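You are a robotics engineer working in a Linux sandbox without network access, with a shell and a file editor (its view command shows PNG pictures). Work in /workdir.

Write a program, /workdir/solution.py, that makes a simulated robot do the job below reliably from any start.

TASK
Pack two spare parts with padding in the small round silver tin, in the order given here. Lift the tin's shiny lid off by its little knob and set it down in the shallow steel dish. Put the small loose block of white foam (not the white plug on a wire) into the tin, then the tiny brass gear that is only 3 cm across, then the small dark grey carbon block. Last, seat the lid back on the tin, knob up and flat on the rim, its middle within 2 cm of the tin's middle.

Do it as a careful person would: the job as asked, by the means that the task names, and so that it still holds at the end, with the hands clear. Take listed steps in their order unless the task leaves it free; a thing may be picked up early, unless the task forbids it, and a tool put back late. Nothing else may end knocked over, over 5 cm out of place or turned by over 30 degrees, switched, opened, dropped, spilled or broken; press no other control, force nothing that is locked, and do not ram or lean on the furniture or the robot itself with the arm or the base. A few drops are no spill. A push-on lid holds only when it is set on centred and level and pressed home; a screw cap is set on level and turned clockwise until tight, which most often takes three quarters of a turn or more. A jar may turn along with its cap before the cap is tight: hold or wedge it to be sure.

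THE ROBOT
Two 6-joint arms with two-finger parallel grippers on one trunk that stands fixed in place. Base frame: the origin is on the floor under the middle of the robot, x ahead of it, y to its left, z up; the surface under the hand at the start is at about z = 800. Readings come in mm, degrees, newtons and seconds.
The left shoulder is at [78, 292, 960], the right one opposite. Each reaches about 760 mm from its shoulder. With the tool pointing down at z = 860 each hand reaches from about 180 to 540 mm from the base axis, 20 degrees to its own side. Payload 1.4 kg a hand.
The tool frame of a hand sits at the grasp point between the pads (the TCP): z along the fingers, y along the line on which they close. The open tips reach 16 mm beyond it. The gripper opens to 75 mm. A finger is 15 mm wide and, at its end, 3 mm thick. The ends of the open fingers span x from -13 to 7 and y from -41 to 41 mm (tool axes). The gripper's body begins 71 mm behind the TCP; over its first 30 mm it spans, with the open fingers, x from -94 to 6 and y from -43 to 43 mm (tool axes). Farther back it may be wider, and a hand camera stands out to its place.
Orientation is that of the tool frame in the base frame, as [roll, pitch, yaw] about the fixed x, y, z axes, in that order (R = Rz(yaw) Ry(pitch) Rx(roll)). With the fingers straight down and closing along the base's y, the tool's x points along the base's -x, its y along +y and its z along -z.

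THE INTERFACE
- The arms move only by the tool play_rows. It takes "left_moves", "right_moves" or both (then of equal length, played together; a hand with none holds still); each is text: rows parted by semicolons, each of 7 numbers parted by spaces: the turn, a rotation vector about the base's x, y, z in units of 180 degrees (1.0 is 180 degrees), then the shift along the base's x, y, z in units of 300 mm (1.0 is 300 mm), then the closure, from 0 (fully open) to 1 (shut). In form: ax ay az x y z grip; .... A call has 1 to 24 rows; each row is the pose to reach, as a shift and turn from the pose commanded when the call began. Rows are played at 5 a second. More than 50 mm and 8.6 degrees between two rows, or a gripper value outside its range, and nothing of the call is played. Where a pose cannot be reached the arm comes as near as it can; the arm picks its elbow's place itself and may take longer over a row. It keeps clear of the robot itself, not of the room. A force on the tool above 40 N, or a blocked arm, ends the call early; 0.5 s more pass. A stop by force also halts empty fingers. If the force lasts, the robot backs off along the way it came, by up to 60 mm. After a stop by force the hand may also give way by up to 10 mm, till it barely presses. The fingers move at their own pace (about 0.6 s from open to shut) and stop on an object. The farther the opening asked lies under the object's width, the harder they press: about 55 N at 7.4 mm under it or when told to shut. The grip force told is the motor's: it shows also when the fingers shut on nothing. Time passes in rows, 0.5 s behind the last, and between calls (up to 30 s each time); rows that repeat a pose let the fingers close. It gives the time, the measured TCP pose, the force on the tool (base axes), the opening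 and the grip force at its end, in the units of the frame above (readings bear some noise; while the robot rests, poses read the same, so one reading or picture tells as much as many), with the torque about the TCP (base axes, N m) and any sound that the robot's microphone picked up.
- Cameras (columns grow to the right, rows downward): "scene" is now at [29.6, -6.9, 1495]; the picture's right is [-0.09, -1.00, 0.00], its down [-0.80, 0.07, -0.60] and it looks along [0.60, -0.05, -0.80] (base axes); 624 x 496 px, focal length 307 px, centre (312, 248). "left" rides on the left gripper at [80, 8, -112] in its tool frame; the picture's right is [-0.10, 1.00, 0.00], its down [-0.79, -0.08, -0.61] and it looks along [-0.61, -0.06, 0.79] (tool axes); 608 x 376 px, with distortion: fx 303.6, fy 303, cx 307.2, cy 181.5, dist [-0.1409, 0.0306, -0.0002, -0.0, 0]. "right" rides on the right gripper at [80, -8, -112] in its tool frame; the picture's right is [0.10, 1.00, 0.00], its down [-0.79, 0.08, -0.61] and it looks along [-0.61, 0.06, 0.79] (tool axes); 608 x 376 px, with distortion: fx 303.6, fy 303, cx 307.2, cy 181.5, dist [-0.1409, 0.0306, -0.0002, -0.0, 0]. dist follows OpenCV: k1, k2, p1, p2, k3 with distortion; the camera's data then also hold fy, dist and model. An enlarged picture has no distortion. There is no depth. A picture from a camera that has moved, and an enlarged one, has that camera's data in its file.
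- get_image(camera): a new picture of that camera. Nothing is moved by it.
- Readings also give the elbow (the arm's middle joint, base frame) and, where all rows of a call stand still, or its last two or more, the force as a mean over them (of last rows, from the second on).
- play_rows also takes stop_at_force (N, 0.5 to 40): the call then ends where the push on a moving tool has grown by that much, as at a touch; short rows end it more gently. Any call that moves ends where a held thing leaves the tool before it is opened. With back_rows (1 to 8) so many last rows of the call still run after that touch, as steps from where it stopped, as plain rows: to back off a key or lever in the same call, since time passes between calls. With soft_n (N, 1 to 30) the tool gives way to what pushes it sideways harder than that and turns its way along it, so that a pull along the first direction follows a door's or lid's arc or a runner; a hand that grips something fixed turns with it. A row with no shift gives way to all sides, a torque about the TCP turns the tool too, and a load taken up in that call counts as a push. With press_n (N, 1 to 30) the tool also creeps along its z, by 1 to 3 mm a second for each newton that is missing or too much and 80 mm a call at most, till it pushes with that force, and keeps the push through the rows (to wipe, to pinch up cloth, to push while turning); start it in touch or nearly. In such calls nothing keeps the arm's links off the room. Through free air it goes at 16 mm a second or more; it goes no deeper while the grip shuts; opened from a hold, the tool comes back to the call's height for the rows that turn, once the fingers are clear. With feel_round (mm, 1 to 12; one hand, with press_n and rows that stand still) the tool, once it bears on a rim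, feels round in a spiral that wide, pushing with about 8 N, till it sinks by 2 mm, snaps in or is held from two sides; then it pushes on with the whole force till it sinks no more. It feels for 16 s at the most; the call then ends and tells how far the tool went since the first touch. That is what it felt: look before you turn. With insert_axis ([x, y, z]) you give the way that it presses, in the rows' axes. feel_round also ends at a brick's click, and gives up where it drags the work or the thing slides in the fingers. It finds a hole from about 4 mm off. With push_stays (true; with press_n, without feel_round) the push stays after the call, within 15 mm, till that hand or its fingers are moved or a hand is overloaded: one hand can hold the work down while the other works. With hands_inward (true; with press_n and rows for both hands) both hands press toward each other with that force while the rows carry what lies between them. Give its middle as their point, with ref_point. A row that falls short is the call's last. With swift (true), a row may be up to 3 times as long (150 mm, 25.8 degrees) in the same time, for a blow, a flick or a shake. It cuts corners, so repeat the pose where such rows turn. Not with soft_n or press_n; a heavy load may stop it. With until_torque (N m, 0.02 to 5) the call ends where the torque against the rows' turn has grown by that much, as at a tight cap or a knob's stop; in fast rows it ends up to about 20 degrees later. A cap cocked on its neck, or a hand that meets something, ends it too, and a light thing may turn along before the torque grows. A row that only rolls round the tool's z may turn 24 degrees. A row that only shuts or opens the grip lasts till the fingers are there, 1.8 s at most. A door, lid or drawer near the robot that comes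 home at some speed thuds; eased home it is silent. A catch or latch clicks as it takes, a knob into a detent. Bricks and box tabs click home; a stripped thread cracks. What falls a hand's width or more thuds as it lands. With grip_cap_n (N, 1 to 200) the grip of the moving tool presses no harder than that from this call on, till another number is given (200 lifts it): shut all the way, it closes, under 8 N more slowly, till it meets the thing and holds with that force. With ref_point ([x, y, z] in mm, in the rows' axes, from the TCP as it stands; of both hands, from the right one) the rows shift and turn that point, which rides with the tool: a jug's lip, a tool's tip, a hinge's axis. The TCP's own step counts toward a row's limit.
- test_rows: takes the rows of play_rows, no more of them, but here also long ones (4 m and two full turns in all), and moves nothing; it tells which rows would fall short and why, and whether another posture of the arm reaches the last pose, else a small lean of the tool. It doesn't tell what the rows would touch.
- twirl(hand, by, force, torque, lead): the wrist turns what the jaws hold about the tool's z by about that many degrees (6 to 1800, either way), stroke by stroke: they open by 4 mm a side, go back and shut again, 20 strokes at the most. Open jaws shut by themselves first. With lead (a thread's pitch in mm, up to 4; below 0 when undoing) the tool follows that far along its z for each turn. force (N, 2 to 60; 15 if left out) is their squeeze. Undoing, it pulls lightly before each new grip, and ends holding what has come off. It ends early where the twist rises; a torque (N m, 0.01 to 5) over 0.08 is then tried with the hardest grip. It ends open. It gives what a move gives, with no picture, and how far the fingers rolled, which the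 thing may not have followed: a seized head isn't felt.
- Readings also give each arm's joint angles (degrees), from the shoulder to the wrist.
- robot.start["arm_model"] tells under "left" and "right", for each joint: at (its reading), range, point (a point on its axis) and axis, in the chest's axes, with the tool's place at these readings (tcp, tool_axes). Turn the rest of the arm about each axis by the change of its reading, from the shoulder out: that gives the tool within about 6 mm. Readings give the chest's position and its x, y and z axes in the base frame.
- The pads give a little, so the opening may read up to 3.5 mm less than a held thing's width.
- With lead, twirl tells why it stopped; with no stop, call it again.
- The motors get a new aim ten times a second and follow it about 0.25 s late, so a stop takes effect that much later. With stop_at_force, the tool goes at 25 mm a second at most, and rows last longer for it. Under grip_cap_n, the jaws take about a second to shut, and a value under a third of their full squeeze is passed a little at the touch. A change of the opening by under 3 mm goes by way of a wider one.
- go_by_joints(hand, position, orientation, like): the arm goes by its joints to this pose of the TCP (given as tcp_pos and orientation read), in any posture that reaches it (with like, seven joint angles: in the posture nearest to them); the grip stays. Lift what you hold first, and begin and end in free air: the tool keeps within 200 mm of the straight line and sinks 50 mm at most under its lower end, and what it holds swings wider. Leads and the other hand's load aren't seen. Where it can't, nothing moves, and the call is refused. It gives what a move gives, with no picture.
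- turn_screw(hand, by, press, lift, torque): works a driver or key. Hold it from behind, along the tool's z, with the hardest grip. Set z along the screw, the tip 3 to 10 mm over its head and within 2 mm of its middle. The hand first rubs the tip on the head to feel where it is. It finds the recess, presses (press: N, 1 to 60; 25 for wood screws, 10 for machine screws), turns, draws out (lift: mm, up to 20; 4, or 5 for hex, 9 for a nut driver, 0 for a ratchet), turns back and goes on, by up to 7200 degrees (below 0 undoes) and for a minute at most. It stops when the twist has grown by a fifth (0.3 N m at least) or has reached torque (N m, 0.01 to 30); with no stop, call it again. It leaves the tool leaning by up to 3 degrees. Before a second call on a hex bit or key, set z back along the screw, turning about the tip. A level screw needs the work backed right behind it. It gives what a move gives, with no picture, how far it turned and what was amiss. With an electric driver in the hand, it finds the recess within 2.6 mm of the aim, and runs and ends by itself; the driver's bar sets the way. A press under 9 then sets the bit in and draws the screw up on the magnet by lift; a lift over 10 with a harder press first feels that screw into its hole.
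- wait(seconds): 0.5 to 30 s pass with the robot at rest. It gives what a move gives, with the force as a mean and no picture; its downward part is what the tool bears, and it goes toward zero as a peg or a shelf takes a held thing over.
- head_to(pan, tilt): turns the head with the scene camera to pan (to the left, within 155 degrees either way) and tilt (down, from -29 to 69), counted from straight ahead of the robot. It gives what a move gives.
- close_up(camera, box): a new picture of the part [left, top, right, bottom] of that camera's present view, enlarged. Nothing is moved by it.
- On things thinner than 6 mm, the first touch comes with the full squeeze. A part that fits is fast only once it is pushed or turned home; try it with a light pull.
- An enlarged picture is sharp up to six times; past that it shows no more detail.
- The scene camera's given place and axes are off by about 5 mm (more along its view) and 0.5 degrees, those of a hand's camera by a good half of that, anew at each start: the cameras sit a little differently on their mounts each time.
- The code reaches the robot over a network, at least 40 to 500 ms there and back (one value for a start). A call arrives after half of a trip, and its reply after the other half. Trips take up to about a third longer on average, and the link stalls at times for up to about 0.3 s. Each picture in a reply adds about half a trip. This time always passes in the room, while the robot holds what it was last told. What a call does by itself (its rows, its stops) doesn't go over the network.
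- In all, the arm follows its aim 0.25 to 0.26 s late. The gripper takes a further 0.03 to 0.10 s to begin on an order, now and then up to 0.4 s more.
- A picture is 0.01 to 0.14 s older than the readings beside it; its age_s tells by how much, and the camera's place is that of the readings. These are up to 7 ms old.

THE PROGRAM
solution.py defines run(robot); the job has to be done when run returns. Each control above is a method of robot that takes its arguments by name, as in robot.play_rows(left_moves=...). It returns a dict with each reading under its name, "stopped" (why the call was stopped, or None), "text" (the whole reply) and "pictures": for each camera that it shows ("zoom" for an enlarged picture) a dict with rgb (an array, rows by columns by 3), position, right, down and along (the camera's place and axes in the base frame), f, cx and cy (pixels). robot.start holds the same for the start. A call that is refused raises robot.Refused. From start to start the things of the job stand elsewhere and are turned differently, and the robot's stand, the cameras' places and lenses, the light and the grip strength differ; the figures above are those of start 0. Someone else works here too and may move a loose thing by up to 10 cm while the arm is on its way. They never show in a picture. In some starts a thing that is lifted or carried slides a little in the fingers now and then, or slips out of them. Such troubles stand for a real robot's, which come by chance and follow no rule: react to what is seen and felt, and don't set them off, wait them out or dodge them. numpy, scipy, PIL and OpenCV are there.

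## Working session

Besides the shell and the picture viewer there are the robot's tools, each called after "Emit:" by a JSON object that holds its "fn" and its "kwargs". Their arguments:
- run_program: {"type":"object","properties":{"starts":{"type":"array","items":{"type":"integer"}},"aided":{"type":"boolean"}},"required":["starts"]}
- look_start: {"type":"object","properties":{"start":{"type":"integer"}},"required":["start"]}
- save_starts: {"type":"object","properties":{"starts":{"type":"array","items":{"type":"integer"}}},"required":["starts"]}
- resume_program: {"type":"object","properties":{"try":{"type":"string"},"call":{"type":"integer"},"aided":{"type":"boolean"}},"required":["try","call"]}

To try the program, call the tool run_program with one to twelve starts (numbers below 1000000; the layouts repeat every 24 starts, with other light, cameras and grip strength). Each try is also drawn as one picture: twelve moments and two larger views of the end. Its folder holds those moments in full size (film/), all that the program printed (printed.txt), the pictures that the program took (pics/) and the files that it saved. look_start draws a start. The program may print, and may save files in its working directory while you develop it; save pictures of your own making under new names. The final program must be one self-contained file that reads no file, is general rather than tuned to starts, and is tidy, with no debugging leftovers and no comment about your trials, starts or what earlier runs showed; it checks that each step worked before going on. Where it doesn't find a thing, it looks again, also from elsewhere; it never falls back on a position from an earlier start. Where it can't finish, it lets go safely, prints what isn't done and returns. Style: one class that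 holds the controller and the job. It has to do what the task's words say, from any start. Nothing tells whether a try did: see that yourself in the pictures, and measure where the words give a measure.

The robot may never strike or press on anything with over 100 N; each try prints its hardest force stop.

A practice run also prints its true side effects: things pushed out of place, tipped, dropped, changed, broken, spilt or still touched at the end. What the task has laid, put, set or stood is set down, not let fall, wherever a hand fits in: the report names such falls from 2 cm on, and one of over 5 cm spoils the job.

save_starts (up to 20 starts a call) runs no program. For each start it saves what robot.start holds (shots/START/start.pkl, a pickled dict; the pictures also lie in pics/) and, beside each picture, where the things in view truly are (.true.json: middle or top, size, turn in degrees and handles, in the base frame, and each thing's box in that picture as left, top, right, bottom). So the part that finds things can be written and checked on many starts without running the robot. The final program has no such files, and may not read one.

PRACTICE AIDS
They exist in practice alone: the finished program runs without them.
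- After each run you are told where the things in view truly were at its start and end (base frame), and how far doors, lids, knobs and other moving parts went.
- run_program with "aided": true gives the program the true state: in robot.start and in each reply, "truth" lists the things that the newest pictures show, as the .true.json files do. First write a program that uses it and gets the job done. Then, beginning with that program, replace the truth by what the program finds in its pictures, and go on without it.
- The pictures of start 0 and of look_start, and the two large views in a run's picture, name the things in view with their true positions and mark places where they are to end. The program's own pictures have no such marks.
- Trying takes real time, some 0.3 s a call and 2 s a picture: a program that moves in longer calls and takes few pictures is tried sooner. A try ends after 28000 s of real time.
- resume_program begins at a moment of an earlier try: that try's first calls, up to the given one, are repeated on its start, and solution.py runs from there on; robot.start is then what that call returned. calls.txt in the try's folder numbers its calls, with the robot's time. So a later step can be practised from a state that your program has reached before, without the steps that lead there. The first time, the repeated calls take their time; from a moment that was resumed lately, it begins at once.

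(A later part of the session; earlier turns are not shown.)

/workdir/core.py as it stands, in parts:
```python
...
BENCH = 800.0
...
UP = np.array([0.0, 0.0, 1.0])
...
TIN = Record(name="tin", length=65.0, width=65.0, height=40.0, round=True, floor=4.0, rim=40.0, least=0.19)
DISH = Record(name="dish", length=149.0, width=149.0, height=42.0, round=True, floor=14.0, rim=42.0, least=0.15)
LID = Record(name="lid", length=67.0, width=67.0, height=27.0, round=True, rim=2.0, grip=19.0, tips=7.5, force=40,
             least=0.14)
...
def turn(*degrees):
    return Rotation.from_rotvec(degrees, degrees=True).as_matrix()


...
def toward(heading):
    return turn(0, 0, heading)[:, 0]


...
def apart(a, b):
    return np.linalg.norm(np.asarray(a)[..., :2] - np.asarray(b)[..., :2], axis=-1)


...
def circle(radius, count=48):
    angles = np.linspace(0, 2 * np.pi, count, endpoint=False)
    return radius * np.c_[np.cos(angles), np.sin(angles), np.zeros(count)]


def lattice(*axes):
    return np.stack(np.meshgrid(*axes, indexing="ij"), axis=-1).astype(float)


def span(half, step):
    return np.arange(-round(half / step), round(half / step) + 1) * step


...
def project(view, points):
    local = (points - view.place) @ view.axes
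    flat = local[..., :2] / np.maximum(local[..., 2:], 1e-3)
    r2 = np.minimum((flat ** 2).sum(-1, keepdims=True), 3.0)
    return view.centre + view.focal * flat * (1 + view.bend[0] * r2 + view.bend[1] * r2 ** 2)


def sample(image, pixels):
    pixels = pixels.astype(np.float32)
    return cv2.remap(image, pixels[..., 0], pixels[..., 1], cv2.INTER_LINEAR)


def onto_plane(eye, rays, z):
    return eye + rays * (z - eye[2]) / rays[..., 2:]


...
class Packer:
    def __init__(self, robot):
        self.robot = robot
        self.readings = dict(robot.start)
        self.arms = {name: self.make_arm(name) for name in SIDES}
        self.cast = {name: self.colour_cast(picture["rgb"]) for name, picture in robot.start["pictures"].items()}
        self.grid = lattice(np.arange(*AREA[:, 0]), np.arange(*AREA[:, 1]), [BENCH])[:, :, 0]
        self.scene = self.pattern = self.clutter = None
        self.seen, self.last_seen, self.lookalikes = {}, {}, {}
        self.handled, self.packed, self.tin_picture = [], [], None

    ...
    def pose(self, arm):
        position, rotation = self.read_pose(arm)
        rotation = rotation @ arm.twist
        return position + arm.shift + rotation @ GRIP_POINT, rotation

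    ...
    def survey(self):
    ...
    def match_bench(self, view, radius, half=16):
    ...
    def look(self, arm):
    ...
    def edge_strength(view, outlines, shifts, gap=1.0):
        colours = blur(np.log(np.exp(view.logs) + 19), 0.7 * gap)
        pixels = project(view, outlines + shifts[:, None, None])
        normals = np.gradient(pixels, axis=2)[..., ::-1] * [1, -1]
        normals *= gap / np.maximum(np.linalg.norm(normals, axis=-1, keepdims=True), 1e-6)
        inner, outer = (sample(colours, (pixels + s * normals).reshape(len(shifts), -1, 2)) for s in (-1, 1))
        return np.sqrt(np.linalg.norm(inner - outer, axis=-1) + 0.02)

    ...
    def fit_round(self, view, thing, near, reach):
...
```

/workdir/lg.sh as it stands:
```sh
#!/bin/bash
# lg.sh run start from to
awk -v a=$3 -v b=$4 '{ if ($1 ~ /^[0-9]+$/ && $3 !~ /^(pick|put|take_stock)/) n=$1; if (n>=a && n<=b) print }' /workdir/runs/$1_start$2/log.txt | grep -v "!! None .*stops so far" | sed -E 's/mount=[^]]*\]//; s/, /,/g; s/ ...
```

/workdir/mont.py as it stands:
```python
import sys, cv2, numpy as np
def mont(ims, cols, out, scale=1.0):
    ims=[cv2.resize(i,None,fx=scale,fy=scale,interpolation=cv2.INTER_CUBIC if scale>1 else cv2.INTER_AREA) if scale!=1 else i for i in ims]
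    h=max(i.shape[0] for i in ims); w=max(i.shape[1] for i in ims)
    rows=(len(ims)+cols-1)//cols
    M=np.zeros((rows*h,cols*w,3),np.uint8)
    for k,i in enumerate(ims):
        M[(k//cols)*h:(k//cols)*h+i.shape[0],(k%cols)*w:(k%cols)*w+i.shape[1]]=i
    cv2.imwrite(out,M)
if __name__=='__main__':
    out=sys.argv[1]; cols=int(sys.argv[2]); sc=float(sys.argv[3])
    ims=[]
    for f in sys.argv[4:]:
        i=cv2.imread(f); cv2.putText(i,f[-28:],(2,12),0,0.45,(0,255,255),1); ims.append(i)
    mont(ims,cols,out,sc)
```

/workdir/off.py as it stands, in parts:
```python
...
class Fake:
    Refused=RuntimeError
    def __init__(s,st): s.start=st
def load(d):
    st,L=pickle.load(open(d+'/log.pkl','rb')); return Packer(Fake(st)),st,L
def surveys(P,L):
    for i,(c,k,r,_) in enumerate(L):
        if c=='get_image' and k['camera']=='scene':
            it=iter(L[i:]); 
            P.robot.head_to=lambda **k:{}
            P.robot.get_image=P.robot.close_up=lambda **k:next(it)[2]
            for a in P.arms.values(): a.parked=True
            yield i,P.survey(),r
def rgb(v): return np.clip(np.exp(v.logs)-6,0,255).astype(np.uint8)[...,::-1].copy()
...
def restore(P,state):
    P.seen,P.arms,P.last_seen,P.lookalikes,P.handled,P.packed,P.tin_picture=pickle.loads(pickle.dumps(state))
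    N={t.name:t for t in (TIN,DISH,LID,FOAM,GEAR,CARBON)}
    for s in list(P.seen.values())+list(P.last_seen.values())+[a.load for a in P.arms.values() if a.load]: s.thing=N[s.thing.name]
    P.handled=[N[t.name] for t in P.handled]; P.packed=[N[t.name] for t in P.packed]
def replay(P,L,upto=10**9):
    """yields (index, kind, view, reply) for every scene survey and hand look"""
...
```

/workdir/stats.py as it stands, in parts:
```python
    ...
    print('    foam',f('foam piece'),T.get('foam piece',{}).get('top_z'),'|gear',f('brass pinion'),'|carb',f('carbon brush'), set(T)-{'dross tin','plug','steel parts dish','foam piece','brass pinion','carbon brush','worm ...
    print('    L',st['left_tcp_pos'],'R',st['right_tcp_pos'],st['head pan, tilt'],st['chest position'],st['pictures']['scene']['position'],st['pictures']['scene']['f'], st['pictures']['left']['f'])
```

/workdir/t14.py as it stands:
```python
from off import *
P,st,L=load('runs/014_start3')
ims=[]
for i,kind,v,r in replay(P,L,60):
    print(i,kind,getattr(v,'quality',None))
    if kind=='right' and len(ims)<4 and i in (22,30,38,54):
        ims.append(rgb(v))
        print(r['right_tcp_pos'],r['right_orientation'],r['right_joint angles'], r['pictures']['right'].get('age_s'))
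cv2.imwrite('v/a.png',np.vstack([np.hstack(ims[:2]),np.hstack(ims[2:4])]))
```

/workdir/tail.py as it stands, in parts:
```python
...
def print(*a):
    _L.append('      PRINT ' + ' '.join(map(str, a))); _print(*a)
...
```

```bash
cd /workdir && sed -i 's/    def __init__(s,st): s.start=st/    def __init__(s,st): s.start=st\n    def wait(s,**k): return {}/' off.py && python3 t14.py && grep -n "right\b" runs/014_start3/calls.txt | head -3; head -30 runs/014_start3/log.txt | cut -c1-200
```

```text
3 scene None
11 left (665, 763, [-4.0, -5.6, 0.7, 0.9, -1.3, 1.0])
17 right (87, 255, [-12.6, -32.0, -2.4, 2.5, 1.6, -1.8])
19 right (88, 260, [-17.2, -30.0, -4.9, 2.1, -0.3, -2.2])
21 right (91, 240, [-14.4, -31.1, -3.9, 2.3, 0.8, -1.9])
25 right (11, 32, [-34.1, -29.0, 29.0, -0.8, -0.4, -3.5])
27 right (7, 21, [-26.0, 7.7, 4.7, -1.1, -3.9, -3.3])
29 right (12, 35, [-39.1, -18.5, 29.9, -1.8, -0.5, -5.0])
33 right (116, 280, [-10.1, -26.2, -10.1, 2.0, 2.1, -1.5])
35 right (128, 286, [-9.2, -25.6, -8.6, 1.7, 2.6, -1.7])
37 right (107, 282, [-11.0, -27.0, -10.8, 2.4, 1.6, -1.5])
41 scene None
49 right (10, 30, [-3.5, -40.9, 9.6, 1.9, 0.2, 1.5])
51 right (49, 127, [-13.7, -38.3, -8.1, 4.6, -1.4, -1.2])
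53 right (11, 39, [-18.7, -19.1, 22.0, -0.2, 0.6, -1.3])
57 scene None
  1     3 move(left,[280.0, 340.0, 1035.0]) err=[1.1, 1.7, 3.8] op=75.0 ff=0.1 F=[-1.4, -2.1, -2.1]
      T plu[410, 0, 853]t0z867.0 pie[375, -139, 809]tz818.0 tin[410, 0, 820]t0z840.0 pin[459, 160, 806]t0z812.0 bru[532, 177, 804]t0z809.0
  2     6 move(right,[280.0, -340.0, 1035.0]) err=[-0.35, -0.53, 2.44] op=74.8 ff=0.0 F=[0.6, 1.1, -1.9]
  9    13 move(left,[377.4, 109.6, 975.0]) err=[-2.6, 0.35, -1.92] op=75.0 ff=0.1 F=[-4.9, 3.1, -1.7]
 10    15 move(left,[410.0, 90.0, 950.0]) err=[1.03, -1.64, -1.07] op=75.0 ff=0.0 F=[0.9, -0.7, 0.5]
 12    17 look(left) -> view(665, 763, [-4.0, -5.6, 0.7, 0.9, -1.3, 1.0]) mount=[3.4, -1.2, -0.8] shift=[-4.0, -5.6, 0.7] twist=[-1.56, -0.69, -0.78]
 13    21 move(left,[374.2, 104.4, 975.0]) err=[-1.1, 0.74, -1.18] op=75.0 ff=0.0 F=[3.7, -2.8, 1.4]
 14    24 move(left,[280.0, 340.0, 1035.0]) err=[-1.79, 1.29, -0.23] op=75.0 ff=0.0 F=[-0.5, -1.6, -2.4]
 15    27 move(right,[377.2, -109.7, 975.0]) err=[0.23, 1.62, -1.88] op=74.8 ff=0.0 F=[-3.8, -0.9, -1.7]
 16    29 move(right,[410.0, -90.0, 950.0]) err=[3.5, 0.8, 0.0] op=74.8 ff=0.0 F=[-4.9, -2.7, -2.0]
 22    42 look(right) -> view(91, 240, [-14.4, -31.1, -3.9, 2.3, 0.8, -1.9]) mount=[-1.3, 3.3, -0.2] shift=[0.0, 0.0, 0.0] twist=[0.0, 0.0, 0.0]
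 23    47 move(right,[364.1, -89.4, 975.0]) err=[-6.9, -1.5, -3.3] op=74.8 ff=0.1 F=[3.5, 1.5, 1.4]
 24    50 move(right,[450.0, -30.0, 950.0]) err=[28.7, 17.1, 10.8] op=74.8 ff=0.0 F=[-12.9, -7.5, -7.1]
 30    62 look(right) -> view(12, 35, [-39.1, -18.5, 29.9, -1.8, -0.5, -5.0]) mount=[-1.5, 3.5, 0.1] shift=[0.0, 0.0, 0.0] twist=[0.0, 0.0, 0.0]
 31    67 move(right,[394.7, -142.5, 975.0]) err=[0.31, -0.95, 2.83] op=74.8 ff=0.0 F=[5.7, 4.2, 3.3]
 32    69 move(right,[400.0, -140.0, 950.0]) err=[-0.09, -0.02, -1.76] op=74.8 ff=0.1 F=[0.0, -0.2, 1.0]
 38    82 look(right) -> view(107, 282, [-11.0, -27.0, -10.8, 2.4, 1.6, -1.5]) mount=[-0.5, 3.4, -1.2] shift=[0.0, 0.0, 0.0] twist=[0.0, 0.0, 0.0]
 46    90 take_stock(lid,dish)
 39    86  move(right,[394.6, -142.4, 975.0]) err=[1.1, 1.04, -1.36] op=74.8 ff=0.1 F=[1.5, 0.8, -0.9]
 40    89  move(right,[280.0, -340.0, 1035.0]) err=[-2.53, -0.55, 0.51] op=74.8 ff=0.0 F=[3.5, 0.0, 2.9]
 46    90  read_view(view)dish[546.5, -35.1, 800.0]0.38 tin[409.2, -4.2, 800.0] lid[409.2, -4.2, 840.0]0.41 foam[373.0, -142.0, 800.0]0.80 bras[458.0, 155.5, 800.0]0.83 carb[537.0, 170.5, 800.0]0.62 m
 54   117 pick(lid,dish) -> EXC
 46    90  plan_grasp(lid[409.2, -4.2, 840.0],dish[546.5, -35.1, 800.0]) -> {arm=right point=[409.2, -4.2, 856.0] width=19.00 opening=37.00 pitch=27 axis=40.26 cost=1.67}
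 47   100  set_opening(right,75.00) op=74.8 ff=0.0 F=[2.7, 0.2, 1.4]
 48   104  move(right,[342.2, -60.9, 975.0]) err=[3.3, 0.2, -6.0] op=74.8 ff=0.1 F=[-1.6, -2.5, -2.2]
 49   106  move(right,[398.8, -13.0, 907.8]) err=[-0.96, -0.77, 2.1] op=74.8 ff=0.0 F=[-2.7, -3.7, -0.8]
 54   117  confirm(right,lid) -> EXC fit=[399.1, 5.5, 840.0]0.00 score=0.05
 54   117   look(right) -> view(11, 39, [-18.7, -19.1, 22.0, -0.2, 0.6, -1.3]) mount=[-1.0, 3.5, -0.5] shift=[0.0, 0.0, 0.0] twist=[0.0, 0.0, 0.0]
      PRINT Setback: the lid is no longer where it was seen.
 62   126 take_stock(lid,dish)Traceback (most recent call last):
  File "/workdir/t14.py", line 9, in <module>
    cv2.imwrite('v/a.png',np.vstack([np.hstack(ims[:2]),np.hstack(ims[2:4])]))
                                     ~~~~~~~~~^^^^^^^^^
    return _nx.concatenate(arrs, 1, dtype=dtype, casting=casting)
           ~~~~~~~~~~~~~~~^^^^^^^^^^^^^^^^^^^^^^^^^^^^^^^^^^^^^^^
ValueError: need at least one array to concatenate
```

View /workdir/v/a.png

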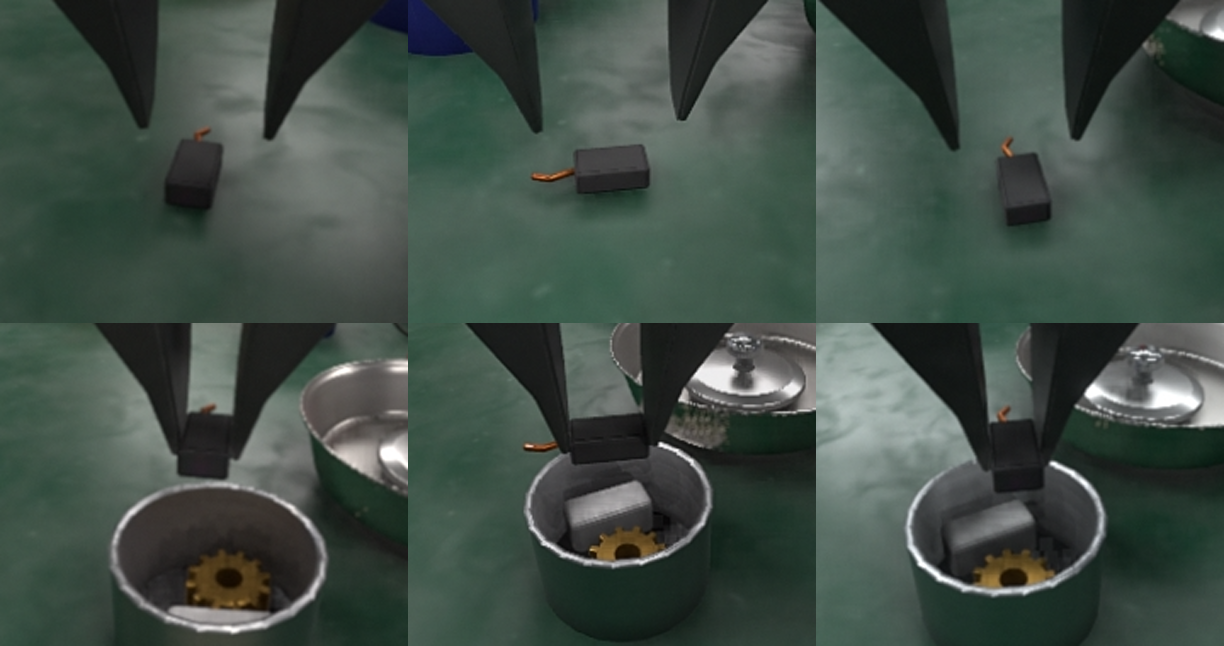

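```bash
cd /workdir && cat > t14.py <<'E'
from off import *
P,st,L=load('runs/014_start3')
ims=[]
for i,kind,v,r in replay(P,L,55):
    if kind=='right' and i in (17,25,33,49):
        ims.append(rgb(v))
        print(r['right_tcp_pos'],r['right_orientation'],r['right_joint angles'], r['pictures']['right'].get('age_s'))
cv2.imwrite('v/a.png',np.vstack([np.hstack(ims[:2]),np.hstack(ims[2:4])]))
E
python3 t14.py
```

```text
[411.2, -90.6, 959.8] [179.8, 10.3, -149.3] [30.7, 31.4, 0.0, 68.1, 70.2, 89.8, 0.0] 0.131
[476.3, -14.9, 966.7] [179.9, 19.4, -145.9] [34.4, 52.6, 0.0, 30.9, 77.1, 90.0, 0.3] 0.111
[397.4, -141.2, 957.8] [-180.0, 10.3, -154.9] [25.2, 22.5, 0.0, 81.7, 65.5, 90.0, 0.1] 0.137
[393.7, -17.3, 918.3] [179.8, 27.1, -140.0] [40.2, 22.3, 0.0, 93.4, 37.3, 89.9, 0.2] 0.136
```

View /workdir/v/a.png

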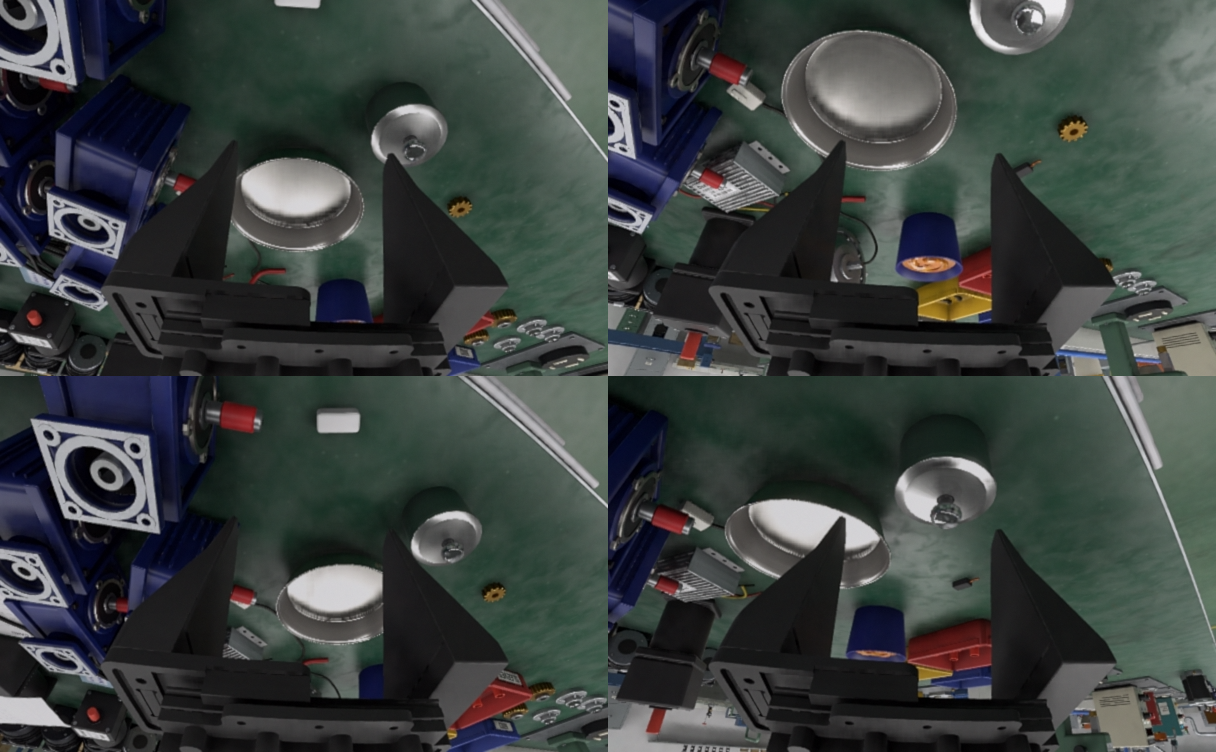

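```bash
cd /workdir && cat > t15.py <<'E'
from off import *
import time
def register(self, view, pivot, reach, stages):
    place, axes = view.place, view.axes
    def camera(change):
        return pivot + change[:3] + turn(*change[3:]) @ (place - pivot), turn(*change[3:]) @ axes
    def slips(change):
        eye, frame = camera(change)
        return (onto_plane(eye, rays @ frame.T, BENCH) - pairs[:, 1])[:, :2]
    change = np.zeros(6)
    for radius, scale in stages:
        t=time.time()
        pairs = self.match_bench(view, radius)
        rays = (pairs[:, 0] - view.place) @ view.axes
        d=(pairs[:,1]-pairs[:,0])[:,:2]
        for tolerance in (3 * scale, scale):
            change = least_squares(lambda c: np.r_[slips(c).ravel(), c[:3] / 5, c[3:] / 2], change, loss="cauchy", f_scale=tolerance).x
        view.place, view.axes = camera(change)
        print('   ',radius,len(pairs),(np.linalg.norm(slips(change), axis=1) < 1.3).sum(),change.round(1),np.median(d,axis=0),round(time.time()-t,1))
    return change[:3], turn(*change[3:])
P,st,L=load('runs/014_start3')
Packer.register=lambda s,v,p,r:register(s,v,p,r,((60,4),(24,3),(12,2),(7,1.5),(4,.8)))
for i,kind,v,r in replay(P,L,55):
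    print(i,kind)
E
python3 t15.py
```

```text
3 scene
    60 860 510 [-4.  -5.4  0.9  0.8 -1.3  1. ] [ 2.38 -0.92] 1.5
    24 861 629 [-3.7 -5.7  1.   0.9 -1.2  1. ] [-0.    0.05] 0.7
    12 836 648 [-3.8 -5.5  1.   0.9 -1.2  1. ] [-0.02 -0.04] 1.0
    7 776 646 [-3.9 -5.6  0.8  0.9 -1.2  1.1] [0.02 0.02] 0.7
    4 763 665 [-4.  -5.5  0.7  0.9 -1.3  1. ] [0.02 0.  ] 0.9
11 left
    60 696 307 [ -6.2 -15.7  -1.6  -2.9   3.8  -3. ] [ -8.03 -27.67] 1.4
    24 841 578 [ -3.7 -15.9  -1.7  -2.9   4.7  -3. ] [-0.08 -0.32] 0.6
    12 790 631 [ -3.9 -15.8  -1.5  -2.9   4.7  -3. ] [ 0.16 -0.  ] 1.1
    7 746 629 [ -4.  -15.8  -1.6  -2.9   4.6  -3. ] [0.08 0.01] 0.9
    4 715 634 [ -4.  -15.7  -1.5  -2.9   4.6  -3. ] [ 0.05 -0.01] 0.7
17 right
    60 699 289 [ -7.3 -15.9  -1.6  -2.9   3.5  -3.1] [ -7.36 -27.38] 1.3
    24 847 593 [ -3.7 -15.9  -1.7  -2.9   4.7  -3. ] [-0.25 -0.26] 0.6
    12 784 632 [ -4.  -15.9  -1.5  -3.    4.6  -3. ] [0.12 0.  ] 0.9
    7 747 653 [ -4.  -15.8  -1.5  -3.    4.6  -3. ] [0.07 0.  ] 0.8
    4 715 645 [ -4.  -15.8  -1.5  -3.    4.6  -3. ] [ 0.02 -0.01] 0.8
19 right
    60 705 290 [ -6.9 -15.8  -2.2  -2.8   3.5  -3. ] [ -7.54 -27.19] 1.3
    24 834 587 [ -3.6 -16.   -2.3  -2.9   4.7  -3. ] [-0.16 -0.32] 0.6
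    12 763 631 [ -3.7 -15.9  -2.2  -2.9   4.7  -3. ] [0.14 0.  ] 0.9
    7 735 641 [ -3.6 -15.9  -2.3  -2.9   4.7  -3. ] [ 0.07 -0.01] 0.9
    4 703 628 [ -3.7 -15.8  -2.2  -2.9   4.6  -3. ] [ 0.01 -0.  ] 0.8
21 right
    60 538 192 [ -7.6 -21.7 -11.2  -2.1   3.1  -2.9] [-12.08 -39.61] 1.1
    24 728 509 [ -4.7 -20.4  -9.9  -2.7   4.1  -3. ] [-0.06 -0.94] 0.6
    12 647 522 [ -4.6 -20.4  -9.8  -2.7   4.2  -3. ] [ 0.08 -0.05] 0.9
    7 601 530 [ -4.6 -20.3  -9.7  -2.7   4.2  -3. ] [0.06 0.03] 0.8
    4 582 535 [ -4.6 -20.3  -9.7  -2.7   4.2  -3. ] [ 0.01 -0.01] 0.8
25 right
    60 537 192 [ -7.5 -21.7 -10.5  -2.3   3.1  -2.9] [-11.49 -39.22] 1.1
    24 718 489 [ -4.5 -20.3 -10.2  -2.7   4.1  -2.9] [-0.19 -0.82] 0.5
    12 649 521 [ -4.4 -20.2 -10.1  -2.7   4.2  -3. ] [ 0.08 -0.02] 0.9
    7 599 527 [ -4.4 -20.1 -10.   -2.7   4.2  -3. ] [0.05 0.02] 0.8
    4 578 525 [ -4.3 -20.2  -9.9  -2.7   4.2  -3. ] [-0.01 -0.01] 0.7
27 right
    60 534 214 [ -6.2 -21.6 -10.7  -2.3   3.6  -2.9] [-12.04 -39.  ] 1.2
    24 736 479 [ -4.7 -20.5  -9.8  -2.7   4.1  -2.9] [-0.12 -0.81] 0.7
    12 660 515 [ -4.6 -20.5  -9.6  -2.7   4.2  -2.9] [ 0.08 -0.08] 1.0
    7 592 527 [ -4.6 -20.4  -9.5  -2.8   4.2  -3. ] [0.06 0.02] 0.8
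    4 578 520 [ -4.5 -20.4  -9.5  -2.8   4.3  -3. ] [ 0.02 -0.03] 0.7
29 right
    60 692 385 [ -6.2 -14.4  -0.8  -2.4   4.6  -3. ] [ -8.8 -27.5] 1.2
    24 864 666 [ -4.9 -14.4  -1.4  -2.3   5.   -3. ] [-0.13 -0.14] 0.6
    12 842 699 [ -5.  -14.4  -1.4  -2.3   5.   -3. ] [0.02 0.01] 1.0
    7 812 709 [ -5.2 -14.3  -1.3  -2.3   5.   -3. ] [ 0.04 -0.02] 0.7
    4 785 708 [ -5.1 -14.3  -1.3  -2.3   4.9  -3. ] [0.01 0.02] 0.8
33 right
    60 690 400 [ -5.9 -14.6  -0.8  -2.4   4.6  -3. ] [ -8.6  -26.77] 1.2
    24 881 678 [ -4.8 -14.5  -1.3  -2.3   5.   -3. ] [-0.1  -0.19] 0.6
    12 842 716 [ -4.9 -14.4  -1.4  -2.3   5.   -3. ] [0.05 0.01] 1.1
    7 817 714 [ -5.  -14.4  -1.3  -2.3   4.9  -3. ] [ 0.04 -0.03] 0.8
    4 797 714 [ -4.9 -14.3  -1.4  -2.3   4.9  -3. ] [0.04 0.03] 0.7
35 right
    60 683 375 [ -6.2 -14.3  -1.2  -2.3   4.4  -3. ] [ -8.42 -27.37] 1.0
    24 869 664 [ -4.6 -14.3  -1.4  -2.3   5.   -3. ] [-0.2  -0.22] 0.5
    12 833 698 [ -4.8 -14.2  -1.3  -2.3   5.   -3. ] [-0.    0.04] 0.8
    7 819 710 [ -4.9 -14.3  -1.2  -2.3   4.9  -3. ] [ 0.04 -0.02] 0.7
    4 790 695 [ -4.9 -14.1  -1.3  -2.3   4.9  -3. ] [0.01 0.02] 0.6
37 right
41 scene
    60 599 15 [-18.  -24.7 -14.4   0.5  -4.9  -2.9] [ -6.18 -29.45] 0.7
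    24 521 238 [ -3.5 -21.7  -8.8  -3.    3.4  -3.2] [-1.32 -2.36] 0.4
    12 702 537 [ -0.5 -21.1  -9.   -3.2   4.7  -3. ] [-0.49 -0.32] 0.8
    7 665 552 [ -0.3 -21.2  -9.1  -3.2   4.8  -3. ] [-0.03 -0.08] 0.7
    4 653 563 [ -0.4 -21.2  -9.   -3.2   4.8  -3. ] [-0.    0.01] 0.6
49 right
    60 598 10 [-18.2 -23.5 -13.5   0.   -4.4  -3.1] [ -7.36 -30.03] 0.9
    24 535 234 [ -3.7 -21.9  -8.2  -3.1   3.5  -3.2] [-1.15 -2.64] 0.4
    12 680 531 [ -0.4 -21.1  -9.   -3.2   4.7  -3. ] [-0.38 -0.35] 0.7
    7 646 545 [ -0.3 -21.3  -8.9  -3.2   4.8  -3. ] [ 0.   -0.08] 0.7
    4 647 555 [ -0.4 -21.2  -8.9  -3.2   4.8  -3. ] [0.01 0.02] 0.7
51 right
    60 602 17 [-19.5 -25.7 -18.1   1.7  -5.9  -2.8] [ -7.15 -27.91] 1.1
    24 475 185 [ -3.6 -21.8  -8.9  -2.9   3.4  -3.1] [-0.78 -3.12] 0.5
    12 687 529 [ -0.5 -21.   -9.1  -3.2   4.7  -3. ] [-0.41 -0.62] 0.9
    7 663 559 [ -0.3 -21.1  -9.1  -3.2   4.8  -3. ] [-0.   -0.05] 0.7
    4 655 571 [ -0.4 -21.1  -9.   -3.2   4.8  -3. ] [0.03 0.03] 0.7
53 right
```

```bash
cd /workdir && cat > t16.py <<'E'
from off import *
ims=[]
for d,n in (('runs/014_start6',1),('runs/014_start18',2),('runs/014_start7',1)):
    P,st,L=load(d); k=0
    for i,kind,v,r in replay(P,L,110):
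        if kind!='scene' and P.arms[kind].load and P.arms[kind].load.thing is LID:
            s=P.seen['dish']; f=P.fit_round(v,DISH,s.at,12); im=rgb(v)
            print(d,i,s.at,f.at,f.score,v.quality)
            for at,c in ((s.at,(0,0,255)),(f.at,(0,255,255))):
                for u in project(v,at+circle(74.5,72)+UP*42): cv2.circle(im,tuple(int(x) for x in u.round()),1,c,-1)
            ims.append(im); k+=1
            if k>=n: break
ims+= [ims[0]*0]*4
cv2.imwrite('v/a.png',np.vstack([np.hstack(ims[:2]),np.hstack(ims[2:4])]))
E
python3 t16.py; ./lg.sh 014 18 0 400 200 | grep -E "PRINT|plan_|confirm|read_view" | cut -c1-210
```

```text
runs/014_start6 38 [554.5 -30.7 800. ] [560.5 -30.6 800. ] 0.14491403 (271, 310, [-0.4, 3.3, 0.4, 0.2, 0.1, 0.3])
runs/014_start18 41 [582.7 -29.2 800. ] [583.4 -29.  800. ] 0.14817116 (230, 261, [-3.7, 5.0, -1.4, 0.0, -0.0, 0.2])
runs/014_start18 52 [582.7 -29.2 800. ] [583.4 -28.9 800. ] 0.16963223 (214, 251, [0.7, -2.5, -0.1, 0.2, 0.0, -0.3])
runs/014_start7 37 [549.6 -82.2 800. ] [550.8 -83.2 800. ] 0.21634665 (285, 326, [-3.2, 4.5, -0.5, 0.1, 0.1, 0.2])
 28 36 read_view(view)dish[582.7,-29.2,800]0.45 tin[463.9,-51.5,800] lid[463.9,-51.5,840]0.38 foam[425.5,-190,800]0.78 bras[475,159,800]0.83 carb[523.5,194.5,800]0.61 marks=
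 28 36 plan_grasp(lid[463.9,-51.5,840],dish[582.7,-29.2,800]) -> {arm=right point=[463.9,-51.5,856.3] width=19.00 opening=37.00 pitch=32 axis=31.59 cost=4.59}
 32 52 confirm(right,lid) -> [-1.4,0.3,0] fit=[462.5,-51.2,840]0.00 score=0.16
 37 59 confirm(right,lid) -> [1,0.2,0] fit=[463.5,-51,840]0.00 score=0.17
 40 66 plan_setting(right,dish[582.7,-29.2,800]) -> {point=[583.7,-28.7,831.6] way=[0,0,1] level=814.00 air=0 cost=1.62 hover=[583.7,-28.7,885.6]}
 42 70 confirm(right,dish) -> EXC fit=[583.4,-29,800]0.00 score=0.15
 PRINT Setback: the dish is no longer where it was seen.
 50 78 read_view(view)dish[582.7,-29.2,800]0.45 tin[461.7,-51.3,800]0.73 foam[425.5,-190,800]0.78 bras[475,159,800]0.83 carb[523.5,194.5,800]0.61 marks=[0,0]
 50 78 plan_setting(right,dish[582.7,-29.2,800]) -> {point=[583.7,-28.7,831.6] way=[0,0,1] level=814.00 air=0 cost=2.33 hover=[583.7,-28.7,885.6]}
 53 90 confirm(right,dish) -> [0.7,0.3,0] fit=[583.4,-28.9,800]0.00 score=0.17
 67 107 read_view(view)dish[582.7,-29.2,800]0.45 tin[461.7,-51.3,800]0.73 lid[585.9,-28.9,814]0.31 foam[425.5,-190,800]0.78 bras[475,159,800]0.83 carb[523.5,194.5,800]0.60 marks=[0,0]
 67 107 plan_grasp(foam[425.5,-190,800],tin[461.7,-51.3,800]) -> {arm=right point=[425.5,-190,812.7] width=15.00 opening=33.00 pitch=22 axis=300.00 cost=3.84}
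 71 124 confirm(right,foam block) -> [1,-2.5,0] fit=[426.5,-192.5,800]126.00 score=0.73
 74 129 confirm(right,foam block) -> [-0.5,0,0] fit=[426,-192.5,800]114.00 score=0.81
 78 137 plan_setting(right,tin[461.7,-51.3,800]) -> {point=[468.7,-60.8,818.3] way=[-0.18,0.29,0.94] level=804.00 air=0 cost=-17.68 gap=4.05 why=(0,22,0,20) hover=[456.6,-40.9,882.3]}
 80 144 confirm(right,tin) -> [0,-0.2,0] fit=[461.7,-51.5,800]0.00 score=0.40
 97 167 read_view(view)dish[582.7,-29.2,800]0.45 tin[465.3,-53.5,800]0.73 lid[585.9,-28.9,814]0.31 foam[471.7,-65.1,804] bras[475,159,800]0.83 carb[523.5,194.5,800]0.62 marks=[493,0]
 97 167 plan_grasp(bras[475,159,800],tin[465.3,-53.5,800]) -> {arm=left point=[475,159,811.7] width=29.00 opening=47.00 pitch=22 axis=-18.78 cost=1.22}
101 180 confirm(left,brass gear) -> [0,0,0] fit=[475,159,800]0.00 score=0.82
108 191 confirm(left,brass gear) -> [0,0,0] fit=[475,159,800]0.00 score=0.83
119 221 plan_setting(left,tin[465.3,-53.5,800]) -> EXC
 PRINT Setback: the tin is out of reach with this grip.
128 228 read_view(view)dish[582.7,-29,800]0.45 tin[465.3,-53.5,800]0.73 lid[585.9,-28.8,814]0.31 foam[471.7,-65.1,804] bras[475.5,160,800]0.83 carb[523.5,194.5,800]0.60 marks=[493,0]
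128 228 plan_grasp(bras[475.5,160,800],tin[465.3,-53.5,800]) -> {arm=left point=[475.5,160,811.7] width=29.00 opening=47.00 pitch=22 axis=-18.64 cost=1.43}
132 241 confirm(left,brass gear) -> EXC fit=[489.5,174,800]0.00 score=0.01
 PRINT Setback: the brass gear is no longer where it was seen.
141 249 read_view(view)dish[582.7,-29,800]0.45 tin[465.3,-53.5,800]0.73 lid[585.9,-28.8,814]0.31 foam[471.7,-65.1,804] bras[389,157,800]0.81 carb[523.5,194.5,800]0.60 marks=[493,0]
141 249 plan_grasp(bras[389,157,800],tin[465.3,-53.5,800]) -> {arm=left point=[389,157,811.7] width=29.00 opening=47.00 pitch=22 axis=-23.51 cost=1.37}
145 262 confirm(left,brass gear) -> [0.5,-0.5,0] fit=[389.5,156.5,800]0.00 score=0.83
148 267 confirm(left,brass gear) -> [-0.5,0.5,0] fit=[389,157,800]0.00 score=0.84
160 296 plan_setting(left,tin[465.3,-53.5,800]) -> EXC
 PRINT Setback: the tin is out of reach with this grip.
169 303 read_view(view)dish[582.7,-29.1,800]0.45 tin[465.3,-53.5,800]0.73 lid[585.9,-28.8,814]0.31 foam[471.7,-65.1,804] bras[389,157.5,800]0.81 carb[523.5,194.5,800]0.60 marks=[492,0]
169 303 plan_grasp(bras[389,157.5,800],tin[465.3,-53.5,800]) -> {arm=left point=[389,157.5,811.7] width=29.00 opening=47.00 pitch=22 axis=-23.44 cost=1.63}
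173 316 confirm(left,brass gear) -> [0.5,-0.5,0] fit=[389.5,157,800]0.00 score=0.84
176 321 confirm(left,brass gear) -> [0,0,0] fit=[389.5,157,800]0.00 score=0.84
187 347 plan_setting(left,tin[465.3,-53.5,800]) -> EXC
 PRINT Setback: the tin is out of reach with this grip.
196 354 read_view(view)dish[582.7,-29.2,800]0.45 tin[465.3,-53.5,800]0.73 lid[585.9,-28.9,814]0.31 foam[471.7,-65.1,804] bras[389,156.5,800]0.82 carb[523.5,194.5,800]0.60 marks=[493,0]
196 354 plan_grasp(bras[389,156.5,800],tin[465.3,-53.5,800]) -> {arm=left point=[389,156.5,811.7] width=29.00 opening=47.00 pitch=22 axis=-23.58 cost=1.58}
200 366 confirm(left,brass gear) -> [0,-0.5,0] fit=[389,156,800]0.00 score=0.83
203 371 confirm(left,brass gear) -> [0,0,0] fit=[389,156,800]0.00 score=0.84
214 398 plan_setting(left,tin[465.3,-53.5,800]) -> EXC
 PRINT Setback: the tin is out of reach with this grip.
223 405 read_view(view)dish[582.7,-29,800]0.45 tin[465.3,-53.5,800]0.73 lid[585.9,-28.8,814]0.31 foam[471.7,-65.1,804] bras[390,159.5,800]0.82 carb[523.5,194.5,800]0.61 marks=[492,0]
223 405 plan_grasp(bras[390,159.5,800],tin[465.3,-53.5,800]) -> {arm=left point=[390,159.5,811.7] width=29.00 opening=47.00 pitch=22 axis=-23.08 cost=1.54}
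227 417 confirm(left,brass gear) -> [0,0,0] fit=[390,159.5,800]0.00 score=0.83
230 422 confirm(left,brass gear) -> [0,0,0] fit=[390,159.5,800]0.00 score=0.84
 PRINT Setback: the brass gear slipped out of the fingers.
241 436 read_view(view)dish[582.7,-29,800]0.45 tin[465.3,-53.5,800]0.73 lid[585.9,-28.8,814]0.31 foam[471.7,-65.1,804] bras[387.5,147,800]0.82 carb[523.5,194.5,800]0.61 marks=[492,0]
 PRINT Not done: the brass gear is not put in the tin.
 PRINT Not done: the carbon block is not put in the tin.
 PRINT Not done: the lid is not put on the tin.
```

View /workdir/v/a.png

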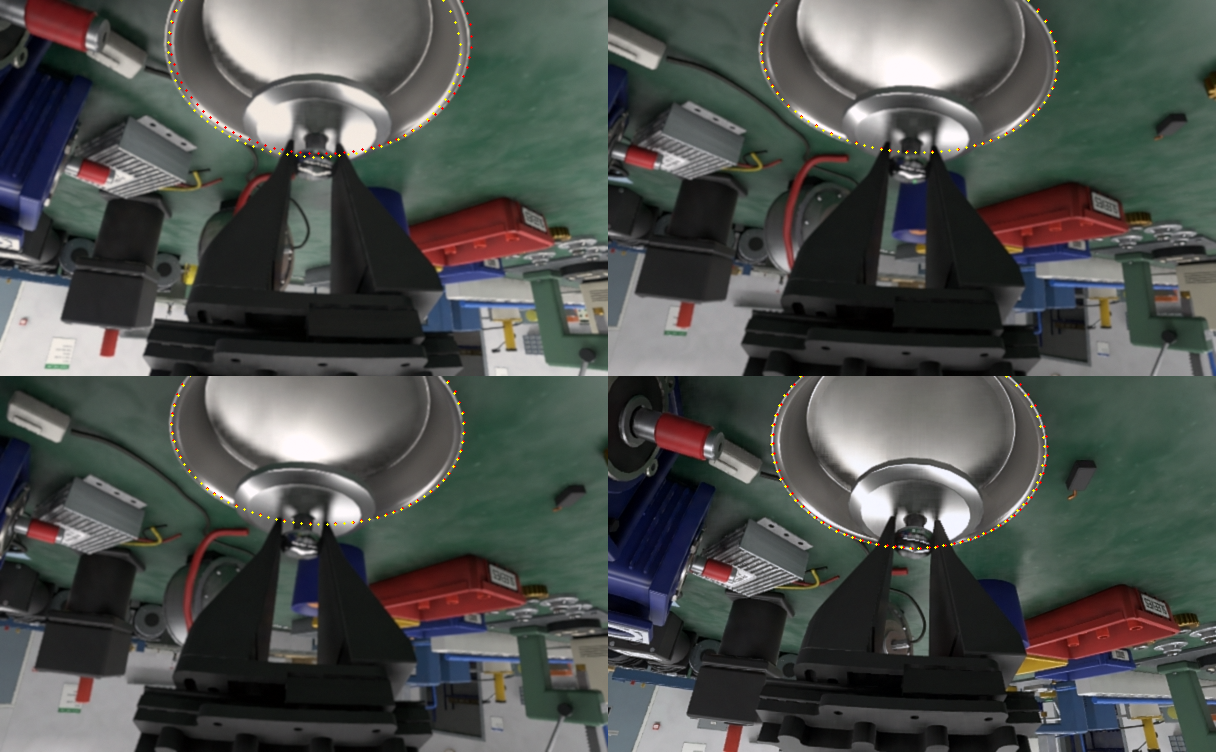

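```bash
cd /workdir && cat > t17.py <<'E'
from off import *
import glob
def fit(P,view,thing,near,reach,gap):
    outlines = [circle(thing.width / 2, 72) + UP * thing.rim]
    if thing is LID:
        ray = near + UP * 17.5 - view.place
        facing = Rotation.align_vectors([ray], [UP])[0]
        outlines.append(facing.apply(circle(thing.grip / 2, 72)) + UP * 17.5)
    best = near
    for offsets in (span(reach, 0.7), span(0.8, 0.2)):
        feet = best + lattice(offsets, offsets, [0]).reshape(-1, 3)
        strength = P.edge_strength(view, np.array(outlines), feet,gap).mean(1)
        best = feet[strength.argmax()]
    beside = P.edge_strength(view, np.array(outlines), best + circle(6, 12),gap).mean()
    return best,strength.max() - beside
out=[]
for d in sorted(glob.glob('runs/014_start*')+glob.glob('runs/012_start*')):
    try: P,st,L=load(d)
    except Exception as e: continue
    seen=set()
    Packer.register0=Packer.register
    for i,(c,k,r,state) in enumerate(L):
        if c!='get_image': continue
        restore(P,state); P.readings.update(r)
        if k['camera']=='scene':
            last=i; continue
        arm=P.arms[k['camera']]
        if not arm.calibrated or 'dish' not in P.seen: continue
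        p=P.pose(arm)[0]
        if arm.load and arm.load.thing is LID: th=min((DISH,TIN),key=lambda t:apart(P.seen[t.name].at,p))
        elif arm.load: th=TIN
        elif 'lid' in P.seen and apart(P.seen['lid'].at,p)<30: th=LID
        else: continue
        key=(th.name,arm.load and arm.load.thing.name,th is LID and P.seen['lid'].at[2])
        if key in seen: continue
        seen.add(key)
        it=iter(L[last:]); P.robot.head_to=lambda **k:{}
        P.robot.get_image=P.robot.close_up=lambda **k:next(it)[2]
        for a in P.arms.values(): a.parked=True
        P.survey(); P.readings.update(r); P.robot.get_image=lambda camera:r
        v=P.look(arm); out.append((d,key,v,P.seen[th.name].at))
pickle.dump(out,open('confirm_views.pkl','wb')); print(len(out))
E
time python3 t17.py
```

```text
76
real	1m58.385s
user	1m56.997s
sys	0m4.407s
```

```bash
cd /workdir && cat > t18.py <<'E'
from off import *
exec(open('t17.py').read().split('out=[]')[0])
V=pickle.load(open('confirm_views.pkl','rb')); P=Packer.__new__(Packer)
N={t.name:t for t in (TIN,DISH,LID)}
rng=np.random.default_rng(0)
for name in N:
  for gap in (1,2,3):
    pos=[];neg=[];dd=[]
    for d,key,v,at in V:
        if key[0]!=name: continue
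        b,s=fit(P,v,N[name],at,12,gap); pos.append(s); dd.append(apart(b,at))
        for k in range(3):
            a2=at+toward(rng.uniform(0,360))*rng.uniform(20,80); b,s=fit(P,v,N[name],a2,12,gap)
            neg.append(s if apart(b,a2)<7 else 0)
    print(name,gap,len(pos),'pos',np.sort(pos)[:6],np.median(pos).round(2),'neg',np.sort(neg)[-5:],'d',np.sort(dd)[-4:])
E
time python3 t18.py
```

```text
tin 1 40 pos [0.26 0.28 0.32 0.32 0.33 0.33] 0.44 neg [0.09 0.13 0.14 0.17 0.17] d [0.81 1.5  2.53 3.  ]
tin 2 40 pos [0.26 0.29 0.29 0.3  0.31 0.32] 0.38 neg [0.23 0.24 0.25 0.26 0.28] d [1.5  2.3  2.48 3.38]
tin 3 40 pos [0.18 0.19 0.2  0.2  0.2  0.23] 0.27 neg [0.24 0.27 0.29 0.31 0.31] d [ 3.49  3.86  4.16 14.29]
dish 1 13 pos [0.07 0.14 0.15 0.16 0.21 0.21] 0.22 neg [0.11 0.13 0.13 0.14 0.14] d [ 2.13  6.    6.77 16.43]
dish 2 13 pos [0.08 0.13 0.14 0.14 0.17 0.18] 0.19 neg [0.05 0.05 0.06 0.08 0.15] d [ 2.    4.96  6.44 15.61]
dish 3 13 pos [0.06 0.08 0.12 0.13 0.15 0.17] 0.18 neg [0.   0.   0.   0.15 0.18] d [ 9.07 10.12 13.03 16.49]
lid 1 23 pos [0.16 0.16 0.18 0.18 0.2  0.21] 0.22 neg [0.09 0.09 0.11 0.12 0.12] d [1.75 1.8  1.84 2.11]
lid 2 23 pos [0.19 0.2  0.22 0.22 0.22 0.23] 0.24 neg [0.   0.12 0.12 0.15 0.18] d [1.9  1.91 1.92 2.21]
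lid 3 23 pos [0.19 0.19 0.2  0.2  0.2  0.21] 0.24 neg [0.15 0.18 0.19 0.2  0.21] d [1.91 2.02 2.35 2.4 ]
real	1m17.790s
user	1m3.307s
sys	0m15.599s
```

```bash
cd /workdir && cat > t18.py <<'E'
from off import *
exec(open('t17.py').read().split('out=[]')[0])
V=pickle.load(open('confirm_views.pkl','rb')); P=Packer.__new__(Packer)
N={t.name:t for t in (TIN,DISH,LID)}
rng=np.random.default_rng(0)
def green(v,th,at):
    return sample(v.bench,project(v,(at+circle(th.width/2-4,72)+UP*th.rim)[None])).mean()
ims=[]
for name in N:
  for gap in (1,1.5):
    pos=[];neg=[];dd=[];G=[]
    for d,key,v,at in V:
        if key[0]!=name: continue
        b,s=fit(P,v,N[name],at,12,gap); pos.append(s); dd.append(apart(b,at)); G.append(green(v,N[name],b))
        if (s<0.1 or G[-1]>0.1) and gap==1: print(d,key,at,b,s,G[-1]); ims.append(rgb(v))
        for k in range(4):
            a2=at+toward(rng.uniform(0,360))*rng.uniform(20,80); b,s=fit(P,v,N[name],a2,12,gap)
            if apart(b,a2)<7: neg.append((s-green(v,N[name],b),s,apart(a2,at),bool(key[2]==814)))
    print(name,gap,len(pos),'pos',np.sort(pos)[:6],np.median(pos).round(2),'G',np.sort(G)[-5:],'\n neg',np.array(sorted(neg)[-5:]).round(2).tolist())
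cv2.imwrite('v/a.png',np.hstack((ims+[np.zeros((376,608,3),np.uint8)]*2)[:2]))
E
time python3 t18.py
```

```text
runs/012_start5 ('tin', 'lid', False) [457.9  -2.2 800. ] [457.9  -1.9 800. ] 0.43366262 0.111979164
tin 1 40 pos [0.26 0.28 0.32 0.32 0.33 0.33] 0.44 G [0.05 0.05 0.05 0.06 0.11] 
 neg [[-0.4, 0.03, 57.39, 0.0], [-0.38, 0.17, 25.34, 0.0], [-0.36, 0.06, 42.16, 0.0], [-0.29, 0.08, 76.03, 0.0], [0.12, 0.12, 54.73, 0.0]]
tin 1.5 40 pos [0.27 0.3  0.33 0.34 0.34 0.34] 0.43 G [0.04 0.05 0.05 0.06 0.11] 
 neg [[-0.39, 0.06, 74.07, 0.0], [-0.27, 0.07, 55.51, 0.0], [0.04, 0.12, 35.57, 0.0], [0.07, 0.14, 31.09, 0.0], [0.2, 0.2, 79.15, 0.0]]
runs/012_start18 ('dish', 'lid', False) [582.9 -29.2 800. ] [595.2 -40.1 800. ] 0.066486895 0.26101345
dish 1 13 pos [0.07 0.14 0.15 0.16 0.21 0.21] 0.22 G [0.   0.   0.01 0.01 0.26] 
 neg [[-0.14, 0.13, 30.39, 0.0], [-0.14, 0.05, 48.35, 0.0], [-0.14, 0.06, 47.9, 0.0], [-0.12, 0.16, 24.28, 0.0], [-0.05, 0.07, 55.84, 0.0]]
dish 1.5 13 pos [0.08 0.15 0.15 0.16 0.19 0.19] 0.22 G [0.   0.   0.01 0.02 0.26] 
 neg [[-0.48, 0.03, 66.36, 0.0], [-0.35, 0.12, 55.73, 0.0], [-0.33, 0.08, 40.06, 0.0], [-0.16, 0.15, 20.95, 0.0], [-0.11, 0.07, 52.94, 0.0]]
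lid 1 23 pos [0.16 0.16 0.18 0.18 0.2  0.21] 0.22 G [0.   0.   0.02 0.02 0.03] 
 neg [[0.07, 0.07, 47.39, 1.0], [0.13, 0.16, 54.12, 1.0], [0.14, 0.16, 56.79, 1.0], [0.14, 0.14, 40.69, 1.0], [0.16, 0.16, 31.24, 1.0]]
lid 1.5 23 pos [0.19 0.2  0.2  0.21 0.21 0.22] 0.25 G [0.   0.01 0.01 0.01 0.02] 
 neg [[0.06, 0.2, 76.52, 1.0], [0.07, 0.07, 34.18, 1.0], [0.07, 0.07, 25.09, 1.0], [0.08, 0.08, 67.03, 1.0], [0.16, 0.16, 39.38, 1.0]]
real	1m7.340s
user	0m53.278s
sys	0m13.423s
```

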